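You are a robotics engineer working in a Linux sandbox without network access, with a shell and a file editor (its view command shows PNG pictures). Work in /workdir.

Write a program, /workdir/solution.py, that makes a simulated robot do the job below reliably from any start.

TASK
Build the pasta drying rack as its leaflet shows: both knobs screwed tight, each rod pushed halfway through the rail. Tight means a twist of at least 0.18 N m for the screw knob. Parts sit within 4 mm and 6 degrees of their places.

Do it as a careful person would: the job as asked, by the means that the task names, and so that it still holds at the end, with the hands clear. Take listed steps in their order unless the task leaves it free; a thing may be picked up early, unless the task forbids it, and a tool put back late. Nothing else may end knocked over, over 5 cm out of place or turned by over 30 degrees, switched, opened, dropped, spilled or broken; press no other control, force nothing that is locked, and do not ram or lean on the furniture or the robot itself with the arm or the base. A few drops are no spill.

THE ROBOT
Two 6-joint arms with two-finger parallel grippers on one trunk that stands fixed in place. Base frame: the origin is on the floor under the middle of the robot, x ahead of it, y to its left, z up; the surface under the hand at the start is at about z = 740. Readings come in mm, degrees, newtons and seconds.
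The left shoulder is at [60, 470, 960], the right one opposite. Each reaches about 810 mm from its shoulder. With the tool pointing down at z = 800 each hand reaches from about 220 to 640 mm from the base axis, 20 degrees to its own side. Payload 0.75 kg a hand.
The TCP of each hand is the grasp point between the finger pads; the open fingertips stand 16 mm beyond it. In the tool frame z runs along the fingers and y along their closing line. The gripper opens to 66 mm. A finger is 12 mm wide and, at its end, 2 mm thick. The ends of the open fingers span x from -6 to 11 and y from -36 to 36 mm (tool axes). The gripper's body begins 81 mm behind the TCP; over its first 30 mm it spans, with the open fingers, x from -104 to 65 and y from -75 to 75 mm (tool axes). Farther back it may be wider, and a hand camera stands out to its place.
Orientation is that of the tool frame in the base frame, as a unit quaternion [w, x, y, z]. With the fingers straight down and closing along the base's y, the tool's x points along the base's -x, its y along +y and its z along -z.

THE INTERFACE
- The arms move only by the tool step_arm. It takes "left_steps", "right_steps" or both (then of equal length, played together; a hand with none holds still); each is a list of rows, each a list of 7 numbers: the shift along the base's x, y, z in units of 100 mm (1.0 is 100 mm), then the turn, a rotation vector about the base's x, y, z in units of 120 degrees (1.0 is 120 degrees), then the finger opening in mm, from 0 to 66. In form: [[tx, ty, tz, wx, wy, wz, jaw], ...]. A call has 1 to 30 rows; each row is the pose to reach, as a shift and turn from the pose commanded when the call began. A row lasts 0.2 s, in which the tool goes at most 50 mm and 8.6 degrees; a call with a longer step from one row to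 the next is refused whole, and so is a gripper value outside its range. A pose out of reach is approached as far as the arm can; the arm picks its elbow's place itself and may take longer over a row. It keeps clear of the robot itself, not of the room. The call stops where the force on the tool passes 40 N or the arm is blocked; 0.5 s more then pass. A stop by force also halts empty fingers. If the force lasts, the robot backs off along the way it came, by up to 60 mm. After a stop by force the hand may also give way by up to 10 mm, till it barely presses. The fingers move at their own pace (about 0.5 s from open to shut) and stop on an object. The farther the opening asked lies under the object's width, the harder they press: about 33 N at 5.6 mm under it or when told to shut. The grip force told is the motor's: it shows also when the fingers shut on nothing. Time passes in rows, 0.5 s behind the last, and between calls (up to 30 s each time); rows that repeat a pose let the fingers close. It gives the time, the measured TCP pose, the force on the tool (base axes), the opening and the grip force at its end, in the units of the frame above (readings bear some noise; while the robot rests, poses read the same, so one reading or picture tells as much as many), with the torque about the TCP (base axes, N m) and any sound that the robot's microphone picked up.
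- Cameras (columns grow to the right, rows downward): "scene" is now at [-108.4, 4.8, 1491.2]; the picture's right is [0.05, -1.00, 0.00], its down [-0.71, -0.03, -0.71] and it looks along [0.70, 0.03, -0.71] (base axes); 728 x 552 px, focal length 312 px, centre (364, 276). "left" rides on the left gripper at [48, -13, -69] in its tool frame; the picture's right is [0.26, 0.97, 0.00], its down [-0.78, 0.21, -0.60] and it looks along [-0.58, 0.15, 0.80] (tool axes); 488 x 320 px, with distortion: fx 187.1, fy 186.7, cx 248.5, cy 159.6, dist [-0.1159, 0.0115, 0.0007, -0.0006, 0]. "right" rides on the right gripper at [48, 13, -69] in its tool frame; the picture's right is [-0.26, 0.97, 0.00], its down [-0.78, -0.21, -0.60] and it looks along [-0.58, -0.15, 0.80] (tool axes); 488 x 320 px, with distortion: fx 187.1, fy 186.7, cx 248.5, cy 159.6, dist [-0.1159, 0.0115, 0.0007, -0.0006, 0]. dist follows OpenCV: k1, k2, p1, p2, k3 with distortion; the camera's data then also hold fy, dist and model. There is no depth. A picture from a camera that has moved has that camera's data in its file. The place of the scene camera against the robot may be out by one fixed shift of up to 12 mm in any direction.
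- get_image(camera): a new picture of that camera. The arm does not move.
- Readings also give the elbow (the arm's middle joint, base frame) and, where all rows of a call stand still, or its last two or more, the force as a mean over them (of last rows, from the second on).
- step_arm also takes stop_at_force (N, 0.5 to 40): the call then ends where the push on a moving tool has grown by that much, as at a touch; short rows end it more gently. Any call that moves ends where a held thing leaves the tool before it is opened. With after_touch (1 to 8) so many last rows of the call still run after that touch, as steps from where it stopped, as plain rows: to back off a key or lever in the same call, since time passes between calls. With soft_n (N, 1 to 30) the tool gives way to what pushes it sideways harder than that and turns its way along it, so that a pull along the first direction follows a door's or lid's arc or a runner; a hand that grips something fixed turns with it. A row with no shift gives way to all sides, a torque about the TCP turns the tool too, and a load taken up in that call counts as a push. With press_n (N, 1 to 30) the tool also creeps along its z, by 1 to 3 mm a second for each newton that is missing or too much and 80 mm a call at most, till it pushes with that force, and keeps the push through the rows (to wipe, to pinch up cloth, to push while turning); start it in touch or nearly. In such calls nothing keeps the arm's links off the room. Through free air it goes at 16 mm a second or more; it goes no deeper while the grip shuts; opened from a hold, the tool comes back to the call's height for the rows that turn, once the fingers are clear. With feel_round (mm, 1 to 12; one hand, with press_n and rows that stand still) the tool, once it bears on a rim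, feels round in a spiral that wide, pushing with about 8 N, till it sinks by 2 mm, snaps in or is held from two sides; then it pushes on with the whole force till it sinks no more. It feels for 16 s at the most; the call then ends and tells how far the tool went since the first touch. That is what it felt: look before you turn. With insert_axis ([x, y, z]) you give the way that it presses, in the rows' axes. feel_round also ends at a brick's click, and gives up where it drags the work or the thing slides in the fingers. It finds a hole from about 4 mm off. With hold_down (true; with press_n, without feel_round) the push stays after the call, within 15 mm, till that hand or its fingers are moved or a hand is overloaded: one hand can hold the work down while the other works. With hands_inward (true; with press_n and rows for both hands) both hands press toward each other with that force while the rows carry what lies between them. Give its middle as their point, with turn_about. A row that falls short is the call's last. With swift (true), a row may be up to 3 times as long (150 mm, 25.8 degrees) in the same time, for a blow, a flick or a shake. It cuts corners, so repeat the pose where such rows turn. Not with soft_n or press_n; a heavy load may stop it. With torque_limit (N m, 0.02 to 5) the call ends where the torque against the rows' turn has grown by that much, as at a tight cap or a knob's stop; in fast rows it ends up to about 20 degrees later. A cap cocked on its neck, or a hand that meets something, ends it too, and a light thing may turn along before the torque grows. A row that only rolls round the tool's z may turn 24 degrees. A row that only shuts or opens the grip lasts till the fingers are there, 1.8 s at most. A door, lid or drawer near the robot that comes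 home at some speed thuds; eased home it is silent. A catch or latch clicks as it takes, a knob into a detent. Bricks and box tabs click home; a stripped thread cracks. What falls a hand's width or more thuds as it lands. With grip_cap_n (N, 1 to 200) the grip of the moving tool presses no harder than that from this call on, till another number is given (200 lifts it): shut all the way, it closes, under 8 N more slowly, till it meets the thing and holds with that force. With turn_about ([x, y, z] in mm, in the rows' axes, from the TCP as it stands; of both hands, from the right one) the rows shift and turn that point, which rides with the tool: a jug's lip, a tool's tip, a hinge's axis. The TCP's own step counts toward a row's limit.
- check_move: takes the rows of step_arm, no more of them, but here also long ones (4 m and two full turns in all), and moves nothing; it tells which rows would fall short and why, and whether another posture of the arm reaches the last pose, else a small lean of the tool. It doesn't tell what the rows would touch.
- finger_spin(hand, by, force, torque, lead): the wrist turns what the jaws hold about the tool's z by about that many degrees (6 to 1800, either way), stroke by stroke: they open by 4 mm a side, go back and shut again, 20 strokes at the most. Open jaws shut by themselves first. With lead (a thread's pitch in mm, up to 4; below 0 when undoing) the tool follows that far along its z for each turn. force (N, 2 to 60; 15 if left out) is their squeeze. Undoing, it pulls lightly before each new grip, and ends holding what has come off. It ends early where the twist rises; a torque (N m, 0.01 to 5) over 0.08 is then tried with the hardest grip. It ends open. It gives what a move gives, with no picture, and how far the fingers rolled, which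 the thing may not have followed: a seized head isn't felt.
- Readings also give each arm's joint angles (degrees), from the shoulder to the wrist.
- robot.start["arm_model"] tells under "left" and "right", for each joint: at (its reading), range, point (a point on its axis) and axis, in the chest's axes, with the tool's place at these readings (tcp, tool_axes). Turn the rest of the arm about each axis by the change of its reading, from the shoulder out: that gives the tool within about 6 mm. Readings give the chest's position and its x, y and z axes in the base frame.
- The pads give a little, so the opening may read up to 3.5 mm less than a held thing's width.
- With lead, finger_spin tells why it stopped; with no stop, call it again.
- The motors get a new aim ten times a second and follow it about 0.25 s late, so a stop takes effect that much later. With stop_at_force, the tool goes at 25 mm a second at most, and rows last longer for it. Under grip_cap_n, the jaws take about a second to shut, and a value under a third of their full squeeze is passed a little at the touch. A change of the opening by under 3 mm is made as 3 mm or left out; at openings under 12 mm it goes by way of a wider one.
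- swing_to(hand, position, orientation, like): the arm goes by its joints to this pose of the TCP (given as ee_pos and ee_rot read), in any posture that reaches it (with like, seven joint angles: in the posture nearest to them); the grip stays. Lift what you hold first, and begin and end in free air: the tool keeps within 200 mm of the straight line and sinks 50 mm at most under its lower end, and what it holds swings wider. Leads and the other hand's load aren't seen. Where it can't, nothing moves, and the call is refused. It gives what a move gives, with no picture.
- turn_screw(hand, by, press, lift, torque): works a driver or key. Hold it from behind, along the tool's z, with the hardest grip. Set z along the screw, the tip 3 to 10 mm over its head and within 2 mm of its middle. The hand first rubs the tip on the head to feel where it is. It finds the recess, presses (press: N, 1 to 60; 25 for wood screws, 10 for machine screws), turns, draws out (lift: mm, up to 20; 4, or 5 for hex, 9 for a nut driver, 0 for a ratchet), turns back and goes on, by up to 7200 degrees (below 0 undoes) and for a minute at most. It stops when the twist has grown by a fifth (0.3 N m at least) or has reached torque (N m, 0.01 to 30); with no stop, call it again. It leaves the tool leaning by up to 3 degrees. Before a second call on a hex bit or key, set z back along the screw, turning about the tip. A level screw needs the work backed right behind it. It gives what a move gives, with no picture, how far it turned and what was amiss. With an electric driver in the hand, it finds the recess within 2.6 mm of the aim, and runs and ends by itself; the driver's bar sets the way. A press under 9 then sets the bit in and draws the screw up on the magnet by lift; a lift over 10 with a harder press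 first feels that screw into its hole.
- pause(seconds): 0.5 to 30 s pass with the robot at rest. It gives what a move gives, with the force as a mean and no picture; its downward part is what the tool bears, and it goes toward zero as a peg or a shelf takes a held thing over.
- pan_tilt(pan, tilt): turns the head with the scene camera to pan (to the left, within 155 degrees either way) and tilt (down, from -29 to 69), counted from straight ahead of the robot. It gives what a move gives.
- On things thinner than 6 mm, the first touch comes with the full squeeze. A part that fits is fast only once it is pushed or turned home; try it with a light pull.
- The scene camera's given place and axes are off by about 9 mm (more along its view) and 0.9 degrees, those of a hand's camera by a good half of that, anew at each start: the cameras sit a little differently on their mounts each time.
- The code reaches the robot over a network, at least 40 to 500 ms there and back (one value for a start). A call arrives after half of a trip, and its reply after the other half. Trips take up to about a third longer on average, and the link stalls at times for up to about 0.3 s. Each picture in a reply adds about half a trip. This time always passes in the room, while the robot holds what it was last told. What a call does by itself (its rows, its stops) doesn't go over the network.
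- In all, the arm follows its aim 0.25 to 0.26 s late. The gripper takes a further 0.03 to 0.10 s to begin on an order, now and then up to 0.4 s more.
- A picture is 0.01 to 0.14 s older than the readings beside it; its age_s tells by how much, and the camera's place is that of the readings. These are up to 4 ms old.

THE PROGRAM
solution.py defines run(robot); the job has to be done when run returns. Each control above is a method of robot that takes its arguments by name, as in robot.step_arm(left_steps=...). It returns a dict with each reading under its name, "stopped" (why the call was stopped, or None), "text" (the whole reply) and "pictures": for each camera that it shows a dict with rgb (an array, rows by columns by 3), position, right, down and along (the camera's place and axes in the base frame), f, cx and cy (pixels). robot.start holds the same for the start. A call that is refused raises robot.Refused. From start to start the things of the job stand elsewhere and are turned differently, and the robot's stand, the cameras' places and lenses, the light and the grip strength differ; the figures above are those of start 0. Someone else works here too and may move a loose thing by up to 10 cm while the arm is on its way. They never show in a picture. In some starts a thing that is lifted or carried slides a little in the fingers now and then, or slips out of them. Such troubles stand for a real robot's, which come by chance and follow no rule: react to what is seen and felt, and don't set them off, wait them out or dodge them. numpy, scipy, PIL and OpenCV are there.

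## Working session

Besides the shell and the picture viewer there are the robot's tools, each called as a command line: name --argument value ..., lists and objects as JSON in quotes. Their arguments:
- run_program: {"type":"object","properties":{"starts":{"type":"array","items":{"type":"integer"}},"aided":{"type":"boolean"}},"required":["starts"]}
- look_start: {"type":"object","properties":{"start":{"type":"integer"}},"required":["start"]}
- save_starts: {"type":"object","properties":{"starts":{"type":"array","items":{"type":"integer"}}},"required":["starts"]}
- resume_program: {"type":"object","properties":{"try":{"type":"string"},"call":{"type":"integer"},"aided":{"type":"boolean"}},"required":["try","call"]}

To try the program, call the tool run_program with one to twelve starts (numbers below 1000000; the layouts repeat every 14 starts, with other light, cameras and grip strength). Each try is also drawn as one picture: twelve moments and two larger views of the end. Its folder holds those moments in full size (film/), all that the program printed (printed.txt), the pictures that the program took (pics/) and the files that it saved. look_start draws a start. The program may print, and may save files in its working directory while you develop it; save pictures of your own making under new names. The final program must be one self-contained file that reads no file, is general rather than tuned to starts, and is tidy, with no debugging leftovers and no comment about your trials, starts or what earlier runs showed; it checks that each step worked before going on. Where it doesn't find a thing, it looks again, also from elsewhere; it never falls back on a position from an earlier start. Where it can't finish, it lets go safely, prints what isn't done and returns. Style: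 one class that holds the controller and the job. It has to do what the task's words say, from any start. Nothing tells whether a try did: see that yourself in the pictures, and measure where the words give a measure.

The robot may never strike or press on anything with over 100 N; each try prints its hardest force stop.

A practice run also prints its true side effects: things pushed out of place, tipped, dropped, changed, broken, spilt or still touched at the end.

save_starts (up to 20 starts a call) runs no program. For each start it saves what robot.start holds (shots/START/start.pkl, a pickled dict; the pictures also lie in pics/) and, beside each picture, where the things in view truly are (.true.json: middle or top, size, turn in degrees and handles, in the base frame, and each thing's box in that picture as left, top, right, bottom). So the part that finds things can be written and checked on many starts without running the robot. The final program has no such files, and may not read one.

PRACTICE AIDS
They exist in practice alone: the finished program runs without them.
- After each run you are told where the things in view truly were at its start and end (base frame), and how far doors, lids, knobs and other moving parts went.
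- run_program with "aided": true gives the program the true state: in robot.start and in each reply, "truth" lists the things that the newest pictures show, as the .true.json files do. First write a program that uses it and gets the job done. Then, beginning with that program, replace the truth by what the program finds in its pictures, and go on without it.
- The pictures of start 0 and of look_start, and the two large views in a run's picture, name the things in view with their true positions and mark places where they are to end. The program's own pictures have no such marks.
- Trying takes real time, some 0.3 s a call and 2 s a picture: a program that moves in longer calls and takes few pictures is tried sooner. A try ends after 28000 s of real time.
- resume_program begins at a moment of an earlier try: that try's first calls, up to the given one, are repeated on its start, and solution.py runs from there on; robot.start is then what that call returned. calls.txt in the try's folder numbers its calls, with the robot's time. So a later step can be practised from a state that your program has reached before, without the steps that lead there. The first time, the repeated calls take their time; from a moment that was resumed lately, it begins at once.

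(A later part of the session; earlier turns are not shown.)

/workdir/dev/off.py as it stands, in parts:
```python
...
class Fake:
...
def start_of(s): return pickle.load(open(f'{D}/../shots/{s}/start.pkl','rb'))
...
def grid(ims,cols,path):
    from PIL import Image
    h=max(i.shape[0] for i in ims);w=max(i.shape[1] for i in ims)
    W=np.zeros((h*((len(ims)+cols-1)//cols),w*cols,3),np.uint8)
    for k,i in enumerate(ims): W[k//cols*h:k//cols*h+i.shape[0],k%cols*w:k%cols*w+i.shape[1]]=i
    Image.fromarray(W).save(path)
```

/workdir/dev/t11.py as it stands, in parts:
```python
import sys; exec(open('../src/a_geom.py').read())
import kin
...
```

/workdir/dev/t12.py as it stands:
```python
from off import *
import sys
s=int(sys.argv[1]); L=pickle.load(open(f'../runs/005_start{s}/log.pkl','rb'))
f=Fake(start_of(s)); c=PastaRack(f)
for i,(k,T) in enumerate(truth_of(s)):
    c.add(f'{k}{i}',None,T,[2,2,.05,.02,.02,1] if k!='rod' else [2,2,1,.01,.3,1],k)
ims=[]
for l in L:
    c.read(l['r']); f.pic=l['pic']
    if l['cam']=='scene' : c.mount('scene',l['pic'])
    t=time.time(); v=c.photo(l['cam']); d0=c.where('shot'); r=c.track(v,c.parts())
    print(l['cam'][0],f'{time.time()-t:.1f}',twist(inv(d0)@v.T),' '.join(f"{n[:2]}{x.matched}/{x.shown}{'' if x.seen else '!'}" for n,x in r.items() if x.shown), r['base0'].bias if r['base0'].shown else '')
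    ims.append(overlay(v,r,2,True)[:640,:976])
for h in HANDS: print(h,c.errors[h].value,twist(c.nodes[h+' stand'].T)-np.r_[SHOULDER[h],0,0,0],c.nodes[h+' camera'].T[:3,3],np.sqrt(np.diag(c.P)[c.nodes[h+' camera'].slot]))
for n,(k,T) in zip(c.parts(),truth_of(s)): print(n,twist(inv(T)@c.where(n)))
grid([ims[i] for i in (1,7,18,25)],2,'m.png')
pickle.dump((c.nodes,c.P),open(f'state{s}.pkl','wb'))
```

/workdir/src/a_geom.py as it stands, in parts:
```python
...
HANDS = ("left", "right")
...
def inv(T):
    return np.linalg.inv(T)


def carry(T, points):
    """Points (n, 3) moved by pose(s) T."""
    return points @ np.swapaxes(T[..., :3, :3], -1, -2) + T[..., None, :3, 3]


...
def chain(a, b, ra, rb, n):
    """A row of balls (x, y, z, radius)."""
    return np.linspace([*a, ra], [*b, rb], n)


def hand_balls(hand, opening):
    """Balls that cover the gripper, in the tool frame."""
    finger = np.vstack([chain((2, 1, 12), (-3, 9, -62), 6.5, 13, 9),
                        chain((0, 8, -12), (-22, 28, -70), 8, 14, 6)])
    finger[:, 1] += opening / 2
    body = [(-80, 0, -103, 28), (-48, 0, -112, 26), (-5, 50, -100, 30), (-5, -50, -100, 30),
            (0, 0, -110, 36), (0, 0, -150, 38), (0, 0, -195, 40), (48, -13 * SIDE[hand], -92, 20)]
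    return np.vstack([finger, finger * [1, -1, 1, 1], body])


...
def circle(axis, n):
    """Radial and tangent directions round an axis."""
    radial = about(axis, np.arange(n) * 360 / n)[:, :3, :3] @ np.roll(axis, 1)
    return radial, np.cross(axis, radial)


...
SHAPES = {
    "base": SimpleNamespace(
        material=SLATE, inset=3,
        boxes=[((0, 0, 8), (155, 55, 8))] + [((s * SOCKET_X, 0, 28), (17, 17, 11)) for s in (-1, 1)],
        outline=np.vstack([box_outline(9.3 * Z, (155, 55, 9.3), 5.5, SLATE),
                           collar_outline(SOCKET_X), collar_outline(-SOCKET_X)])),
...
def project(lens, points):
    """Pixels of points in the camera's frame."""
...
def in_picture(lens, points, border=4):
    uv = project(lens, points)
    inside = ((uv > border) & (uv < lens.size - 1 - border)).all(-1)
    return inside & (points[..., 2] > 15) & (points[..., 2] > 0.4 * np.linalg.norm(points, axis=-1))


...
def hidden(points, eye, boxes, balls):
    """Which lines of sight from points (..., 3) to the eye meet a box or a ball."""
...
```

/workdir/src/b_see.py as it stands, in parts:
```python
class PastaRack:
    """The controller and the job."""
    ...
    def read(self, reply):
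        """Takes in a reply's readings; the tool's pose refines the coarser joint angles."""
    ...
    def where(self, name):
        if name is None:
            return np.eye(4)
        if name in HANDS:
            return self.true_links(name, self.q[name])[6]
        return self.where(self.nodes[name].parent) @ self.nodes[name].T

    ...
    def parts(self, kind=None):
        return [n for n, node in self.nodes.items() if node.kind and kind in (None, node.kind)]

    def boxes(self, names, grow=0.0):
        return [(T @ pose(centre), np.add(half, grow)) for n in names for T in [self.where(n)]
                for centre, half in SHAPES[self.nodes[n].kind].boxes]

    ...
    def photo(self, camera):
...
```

View /workdir/dev/m.png

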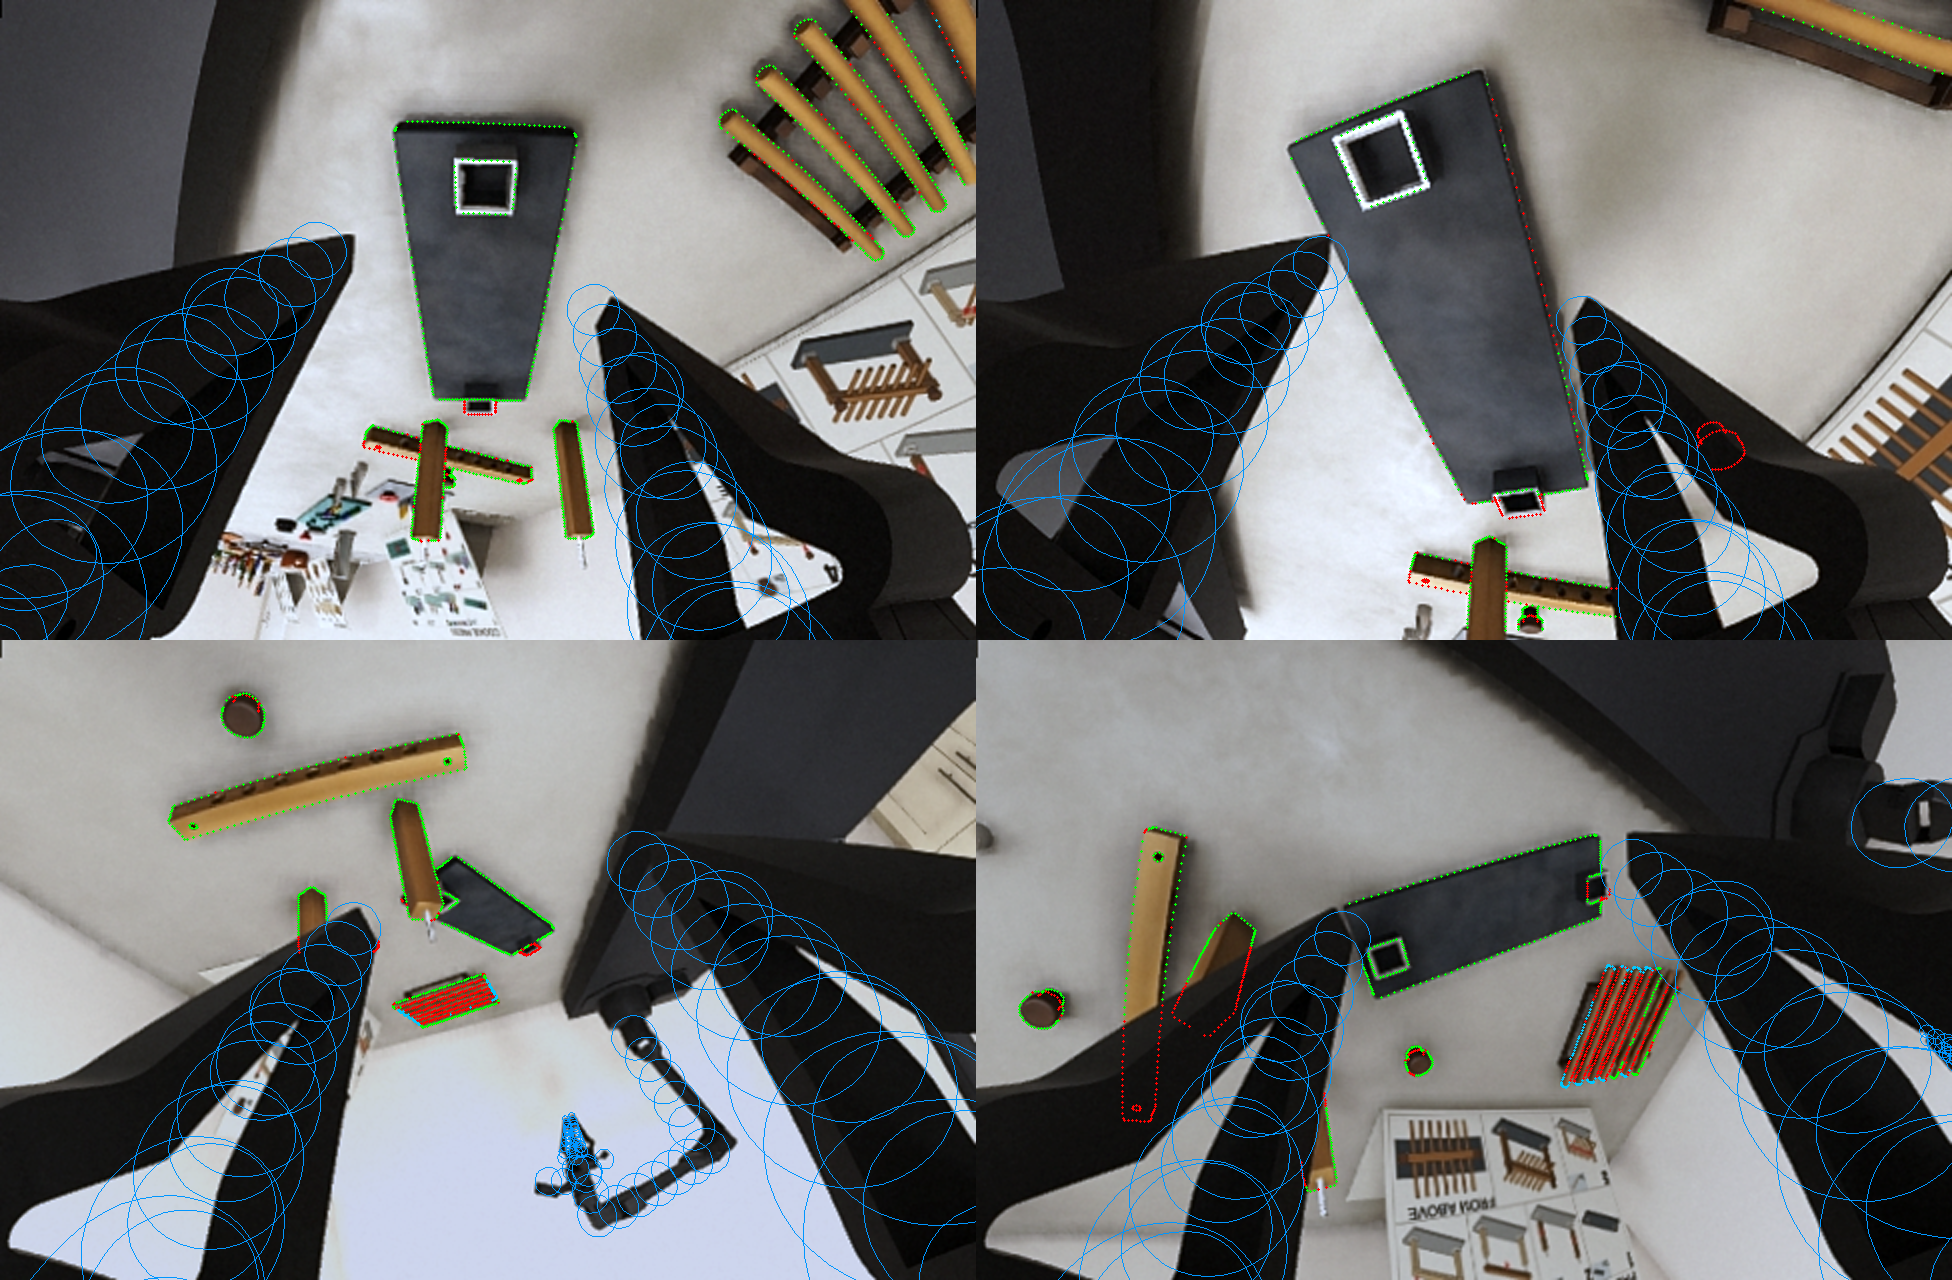

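```bash
cd /workdir/dev; (python3 t12.py 7 | tail -15 | head -2) & (python3 t12.py 11 | tail -15| head -2); wait; cat > t13.py <<'E'
from off import *
ims=[];data=[]
for s in (0,7,11):
    L=pickle.load(open(f'../runs/006_start{s}/log.pkl','rb')); nodes,P=pickle.load(open(f'state{s}.pkl','rb'))
    f=Fake(start_of(s)); c=PastaRack(f)
    for l in L:
        h=l['cam']; M=nodes[h+' camera'].T; w=l['r'][h+'_gripper_width']; im=l['pic']['rgb']
        data.append((h,M,w,c.lens[h],im))
        if w>60 or 8<w<15:
            z=5; big=cv2.resize(im,None,fx=z,fy=z,interpolation=cv2.INTER_CUBIC)
            for sg in(-1,1):
                pts=np.array([[x,sg*(w/2+y),16] for x,y in((-6,0),(11,0),(11,3),(-6,3))]+[[0,sg*w/2,0]])
                uv=(project(c.lens[h],carry(inv(M),pts))+.5)*z
                cv2.polylines(big,[uv[:4].astype(np.int32)],True,(255,0,0),1); cv2.circle(big,tuple(int(v) for v in uv[4]),3,(0,255,0),-1)
            ims.append(big[90*z:190*z,150*z:340*z] if w>60 else big[90*z:190*z,150*z:340*z])
pickle.dump(data,open('fingers.pkl','wb'))
grid(ims[::2],2,'m.png')
E
python3 t13.py
```

```text
left [ 0.59 -0.07 -0.12 -1.84  0.59 -3.07  0.    0.03  0.03 -0.05 -0.01  0.  ] [ 0.94 -1.68 -1.87  0.17 -0.11 -0.  ] [ 40.76  -9.59 -60.1 ] [0.43 0.59 0.7  0.06 0.3  0.39]
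right [ 0.73  0.43 -0.21 -2.07  1.95  0.75  0.    0.01 -0.24  0.13  0.05 -0.  ] [ 5.46  0.24 -0.04 -0.05 -0.17  0.  ] [ 52.45  16.19 -74.57] [0.69 0.64 1.07 0.09 0.3  0.39]
left [ 0.23 -0.02  0.23 -0.75 -1.16 -0.65  0.    0.02 -0.12 -0.35 -0.33 -0.  ] [-3.36 -1.15 -3.6   0.07 -0.23  0.  ] [ 50.89 -10.41 -80.45] [0.52 0.56 0.65 0.06 0.3  0.39]
right [-0.47 -0.02 -0.18  1.04  3.19 -0.56  0.   -0.07 -0.12  0.03 -0.01 -0.  ] [ 9.11 -0.22 -0.87 -0.1   0.02 -0.  ] [ 45.35   3.66 -67.45] [0.66 0.75 1.16 0.1  0.3  0.39]
```

View /workdir/dev/m.png

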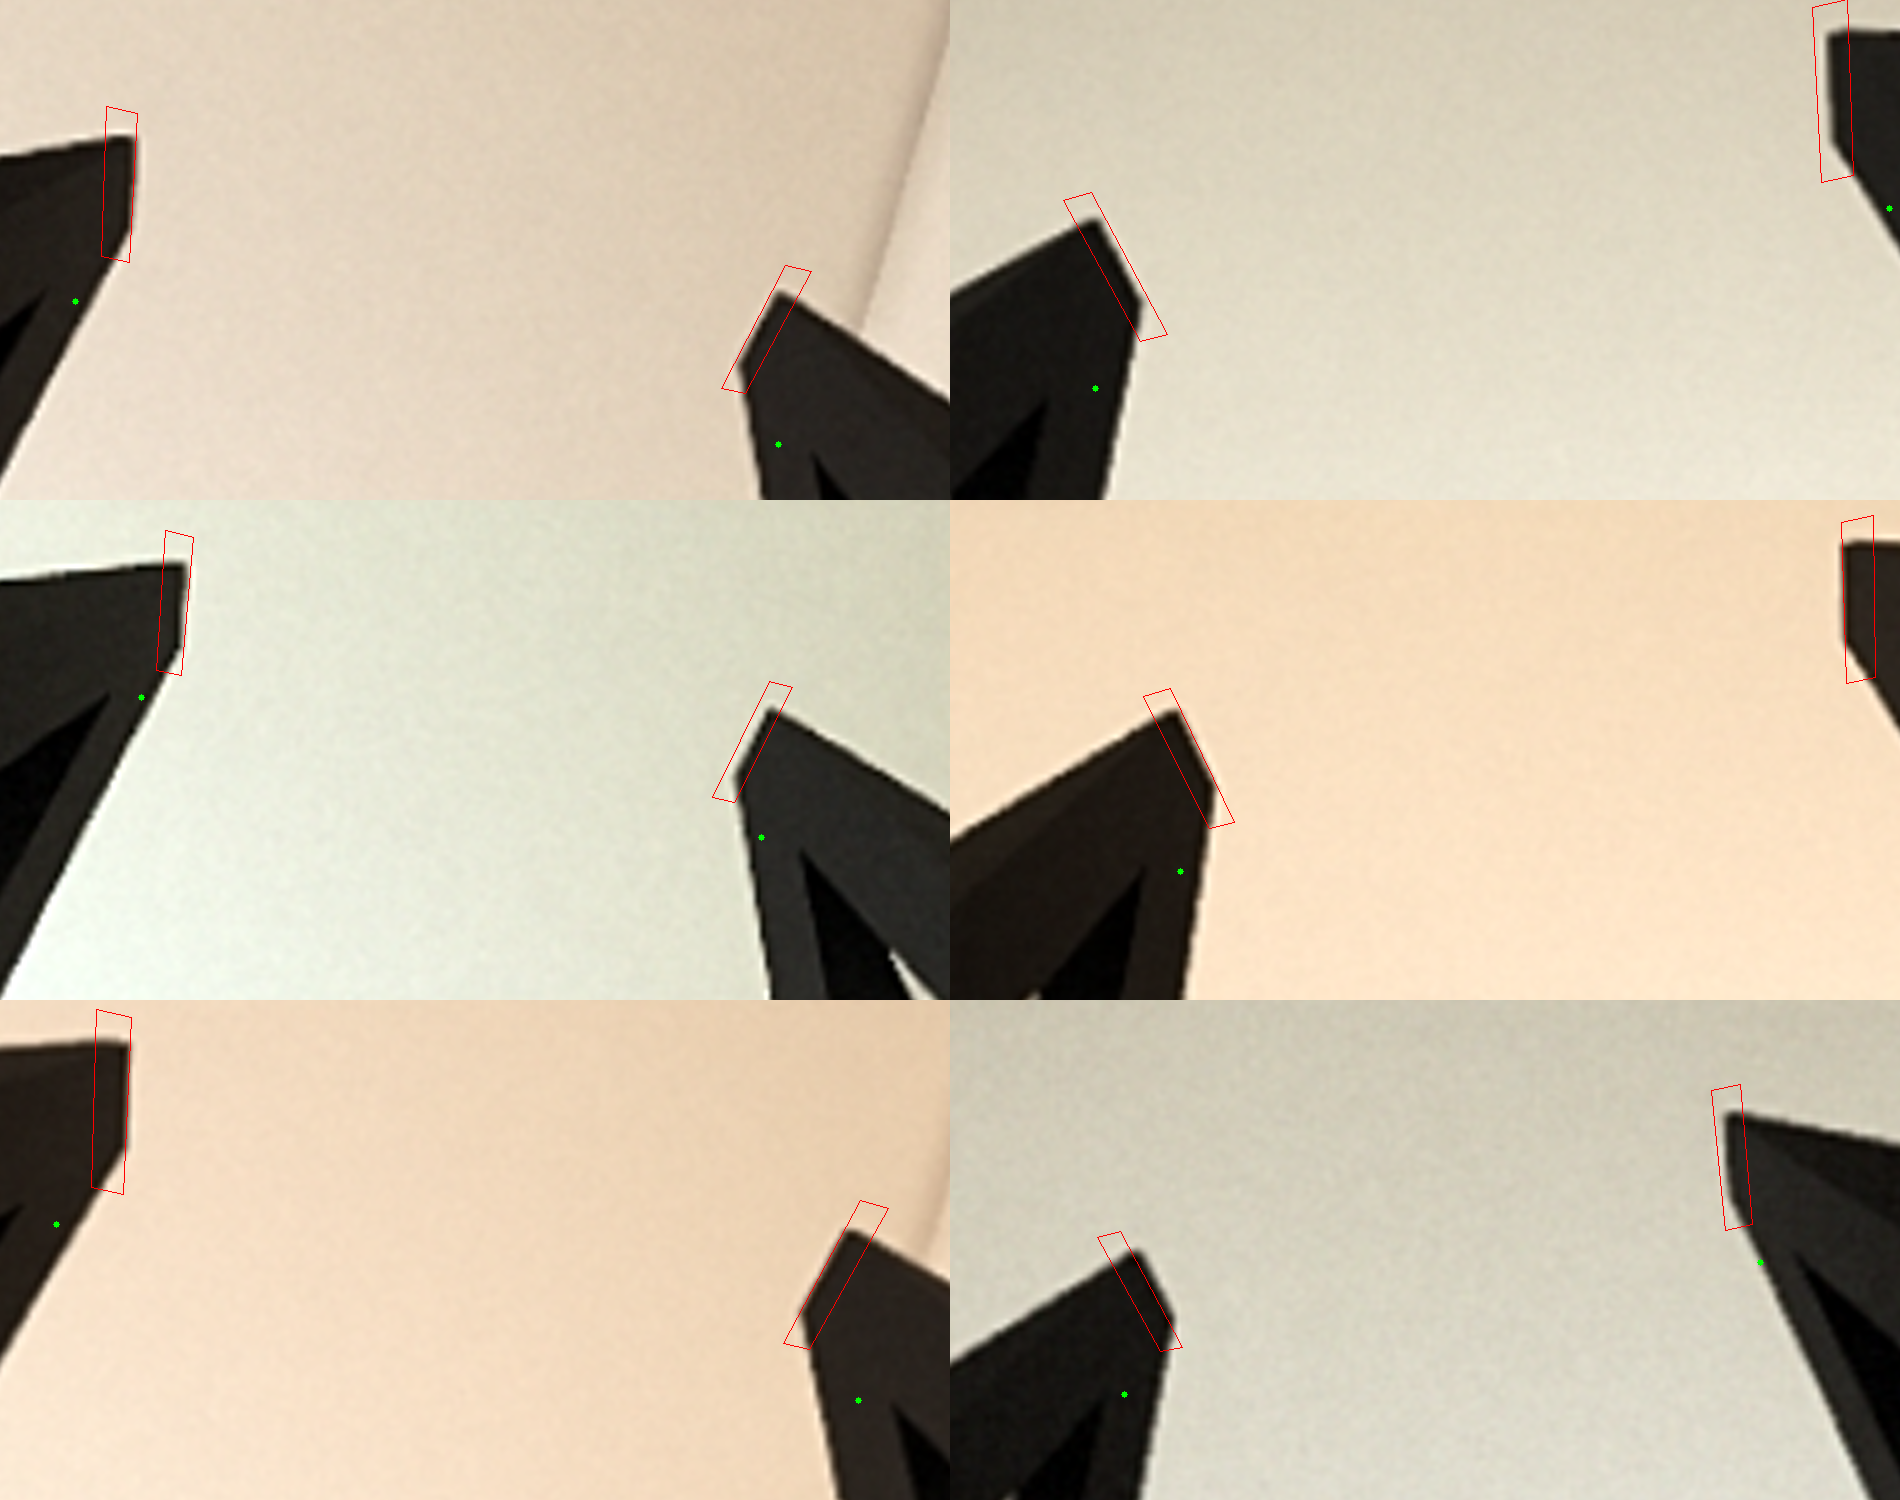

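```bash
cd /workdir/dev; cat > t14.py <<'E'
from off import *
data=pickle.load(open('fingers.pkl','rb'))
xs=np.arange(-50,30.1,1);ys=np.arange(-6,70.1,1);zs=np.arange(-85,20.1,1)
G=np.stack(np.meshgrid(xs,ys,zs,indexing='ij'),-1).reshape(-1,3)
votes=np.zeros(len(G));seen=np.zeros(len(G))
for h,M,w,lens,im in data:
    dark=cv2.dilate((im.mean(2)<95).astype(np.uint8),np.ones((3,3)))
    for sg in(-1,1):
        P=carry(inv(M),(G+[0,w/2,0])*[1,sg,1]); ok=in_picture(lens,P,1); uv=project(lens,P[ok]).round().astype(int)
        votes[ok]+=1-dark[uv[:,1],uv[:,0]]; seen[ok]+=1
V=((votes<=1)&(seen>8)).reshape(len(xs),len(ys),len(zs))
ims=[]
for z in range(15,-86,-5):
    sl=V[:,:,list(zs).index(z)]; im=np.repeat(cv2.resize((255-sl*200).astype(np.uint8),None,fx=4,fy=4,interpolation=0)[...,None],3,2)
    for x in range(-50,31,10): im[(x+50)*4,:]=(0,150,255) if x else (255,0,0)
    for y in range(0,71,10): im[:,(y+6)*4]=(0,150,255) if y else (255,0,0)
    cv2.putText(im,str(z),(250,20),0,.6,(255,0,0),2); ims.append(im)
grid(ims,6,'m.png'); pickle.dump((V,xs,ys,zs),open('carve.pkl','wb'))
E
python3 t14.py; ls ../runs/005_start0/film
```

```text
00_0s.png
01_11s.png
02_16s.png
03_29s.png
04_41s.png
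05_56s.png
06_63s.png
07_74s.png
08_87s.png
09_93s.png
10_98s.png
11_108s.png
```

View /workdir/dev/m.png

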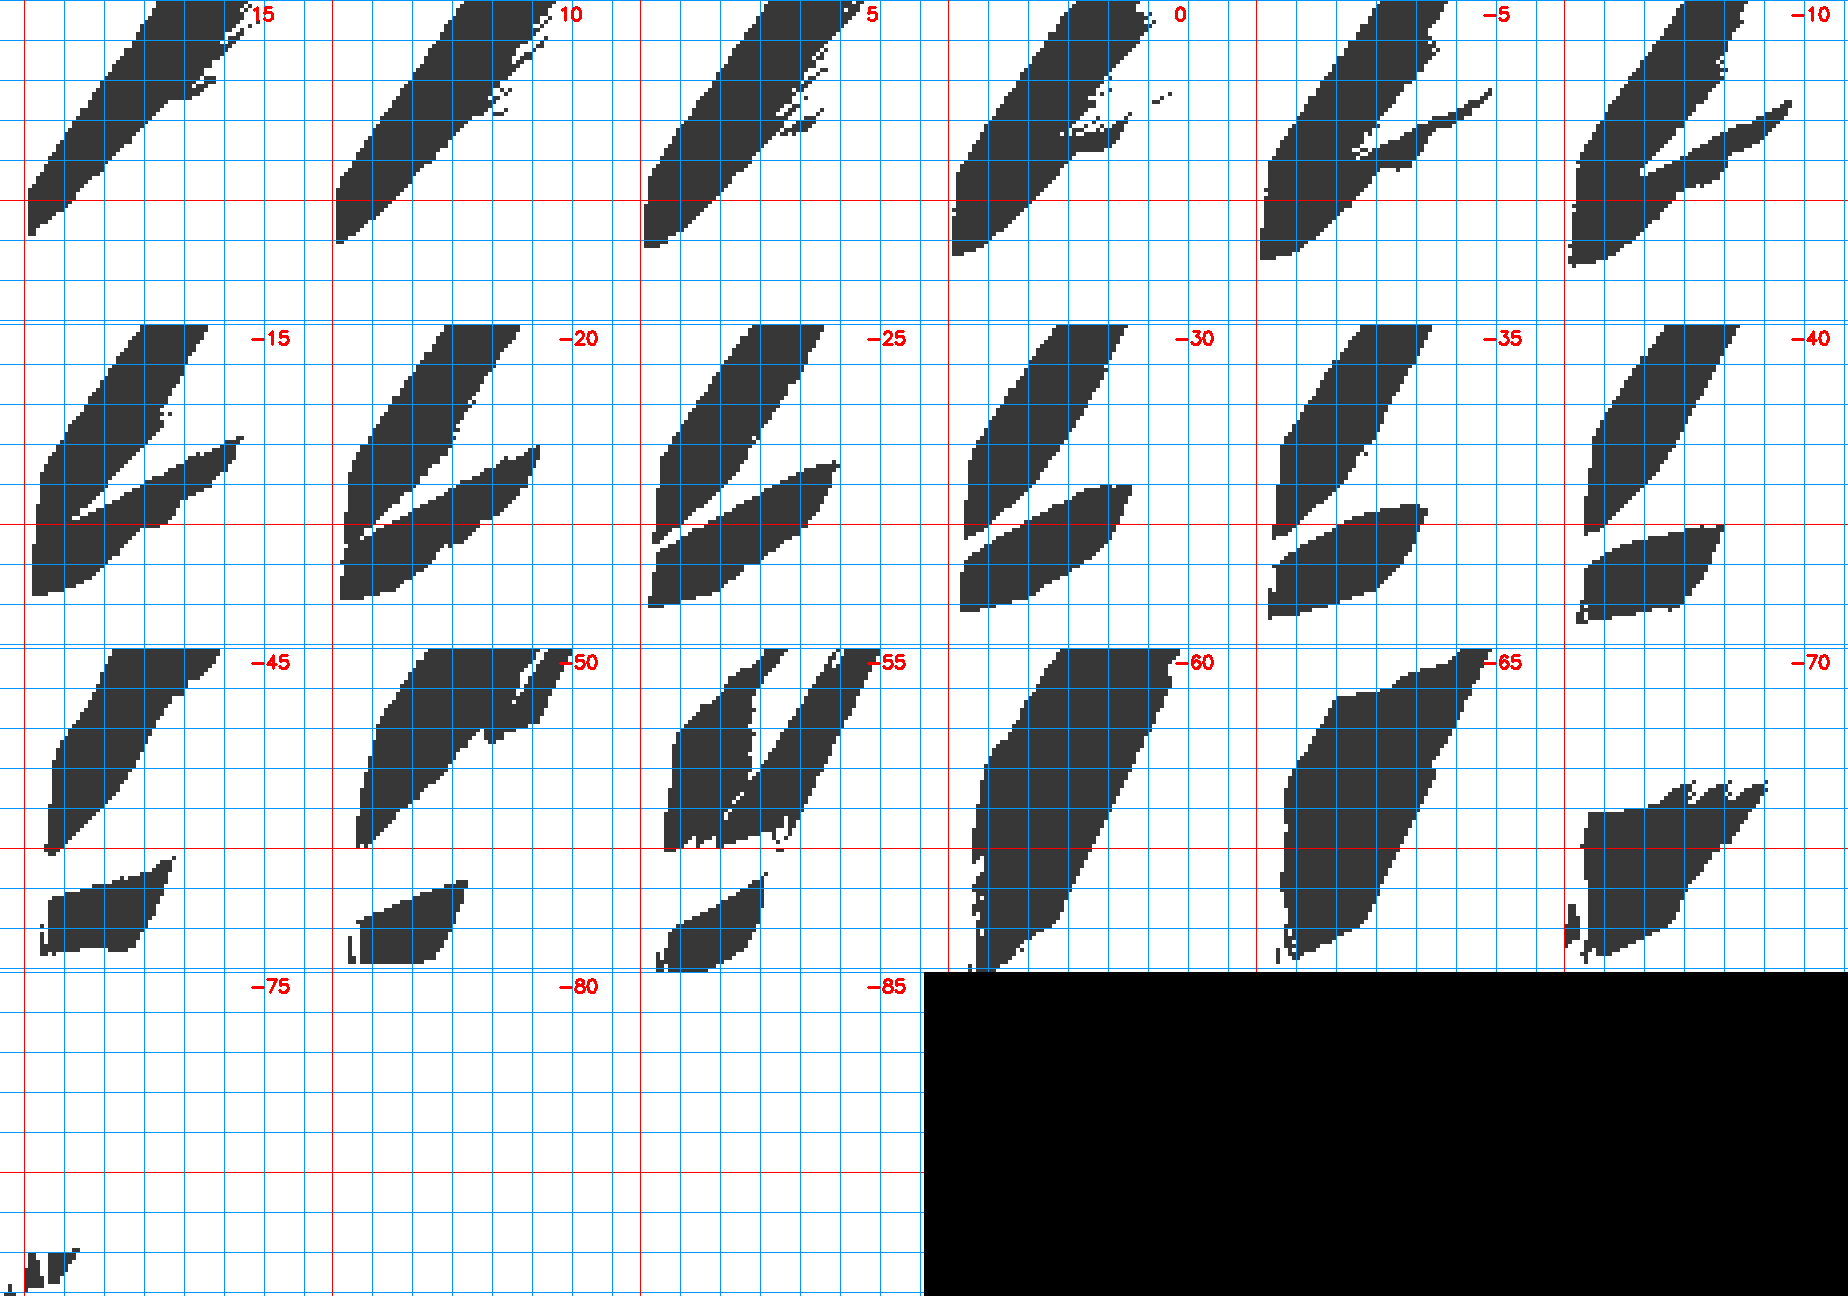

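```bash
cd /workdir; python3 - <<'E'
s=open('src/a_geom.py').read()
a=s.index('    finger = np.vstack'); b=s.index('    finger[:, 1] +=')
s=s[:a]+'''    finger = np.vstack([chain((2.5 + 2.5 * s, 1.5, 13), (2.5 + 20 * s, 15, -52), 4.5, 14, 11) for s in (-1, 1)]
                       + [chain((-20, 16, -68), (20, 16, -68), 14, 14, 3)])
'''+s[b:]
open('src/a_geom.py','w').write(s)
E
cd dev; cat > t15.py <<'E'
from off import *
cols={'wood':[],'rod':[],'knob':[],'base':[],'table':[]}
for s in (0,7,11):
    L=pickle.load(open(f'../runs/005_start{s}/log.pkl','rb')); f=Fake(start_of(s)); c=PastaRack(f); c.nodes,c.P=pickle.load(open(f'state{s}.pkl','rb')); c.errors={h:c.nodes[h+' joints'] for h in HANDS}
    rng=np.random.default_rng(0); ws=[]
    for l in L[:33]:
        c.read(l['r']); f.pic=l['pic']; v=c.photo(l['cam']); rgb=l['pic']['rgb'].astype(float)
        def get(P,skip):
            Q=carry(inv(v.T),P); ok=in_picture(v.lens,Q)&~hidden(P,v.T[:3,3],c.boxes([n for n in c.parts() if n!=skip],5),v.balls+[0,0,0,3])
            uv=project(v.lens,Q[ok]).round().astype(int); return rgb[uv[:,1],uv[:,0]]
        t=get(np.c_[rng.uniform(250,750,400),rng.uniform(-300,300,400),np.full(400,740)],None)
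        w=np.median(t[t.mean(1)>np.median(t.mean(1))],0); ws.append(w); cols['table'].append(t/w)
        for n in c.parts():
            k=c.nodes[n].kind; ce,h=SHAPES[k].boxes[0]; m={'rod':3.5,'knob':7,'base':6}.get(k,4)
            P=carry(c.where(n),ce+rng.uniform(-1,1,(25,3))*np.maximum(np.array(h)-m,0))
            if np.linalg.norm(P[0]-v.T[:3,3])>600 and l['cam']!='scene': continue
            cols[k if k in cols else 'wood'].append(get(P,n)/w)
    print(s,np.array(ws).round(0)[[0,3,6,9,12,16,19,22,25,28,32]].tolist())
im=np.full((800,1800,3),255,np.uint8)
for k,col in (('table',(150,150,150)),('wood',(255,120,0)),('rod',(255,0,0)),('base',(0,0,255)),('knob',(0,150,0))):
    x=np.vstack(cols[k]); x=x[rng.permutation(len(x))[:2500]]; r,g,b=x.T; li=x.mean(1); y=(g-b)/(3*li+.1); rd=(r-g)/(3*li+.1)
    print(k,len(x),'light',np.percentile(li,[1,10,50,90,99]),'yellow',np.percentile(y,[1,10,50,90,99]),'red',np.percentile(rd,[1,10,50,90,99]))
    for a,b_,l_ in zip(y,rd,li):
        cv2.circle(im,(int(150+a*2000),int(650-b_*2000)),1,col,-1); cv2.circle(im,(int(1050+a*2000),int(780-l_*600)),1,col,-1)
for t in np.arange(0,.31,.05):
    cv2.line(im,(int(150+t*2000),0),(int(150+t*2000),800),(0,0,0)); cv2.line(im,(int(1050+t*2000),0),(int(1050+t*2000),800),(0,0,0)); cv2.line(im,(0,int(650-t*2000)),(880,int(650-t*2000)),(0,0,0))
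for t in np.arange(0,1.3,.2): cv2.line(im,(900,int(780-t*600)),(1800,int(780-t*600)),(0,0,0))
grid([im],1,'m.png')
E
python3 t15.py
```

```text
0 [[192.0, 176.0, 154.0], [226.0, 214.0, 198.0], [230.0, 216.0, 194.0], [197.0, 185.0, 168.0], [220.0, 206.0, 185.0], [219.0, 210.0, 185.0], [218.0, 209.0, 184.0], [212.0, 202.0, 177.0], [202.0, 196.0, 175.0], [222.0, 213.0, 187.0], [190.0, 177.0, 155.0]]
7 [[204.0, 204.0, 180.0], [198.0, 200.0, 182.0], [208.0, 208.0, 186.0], [209.0, 206.0, 184.0], [210.0, 208.0, 185.0], [193.0, 167.0, 136.0], [198.0, 173.0, 141.0], [193.0, 168.0, 136.0], [202.0, 177.0, 144.0], [195.0, 170.0, 138.0], [193.0, 177.0, 148.0]]
11 [[240.0, 217.0, 190.0], [255.0, 237.0, 210.0], [255.0, 240.0, 210.0], [253.0, 233.0, 205.0], [232.0, 213.0, 189.0], [205.0, 202.0, 180.0], [210.0, 204.0, 181.0], [199.0, 195.0, 176.0], [216.0, 212.0, 190.0], [214.0, 209.0, 187.0], [224.0, 208.0, 182.0]]
table 2500 light [0.51 0.8  0.95 1.04 1.1 ] yellow [-0.01 -0.    0.    0.02  0.03] red [-0.01 -0.    0.    0.01  0.02]
wood 2500 light [0.14 0.24 0.39 0.77 0.87] yellow [0.07 0.12 0.14 0.16 0.21] red [0.06 0.08 0.15 0.18 0.21]
rod 2500 light [0.29 0.42 0.59 0.69 0.81] yellow [0.08 0.1  0.13 0.16 0.17] red [0.07 0.09 0.12 0.15 0.17]
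base 2016 light [0.07 0.19 0.3  0.38 0.82] yellow [-0.05 -0.04 -0.02 -0.01  0.04] red [-0.03 -0.02 -0.01  0.    0.03]
knob 2069 light [0.09 0.22 0.35 0.53 0.72] yellow [0.01 0.03 0.05 0.08 0.13] red [0.02 0.06 0.1  0.13 0.17]
```

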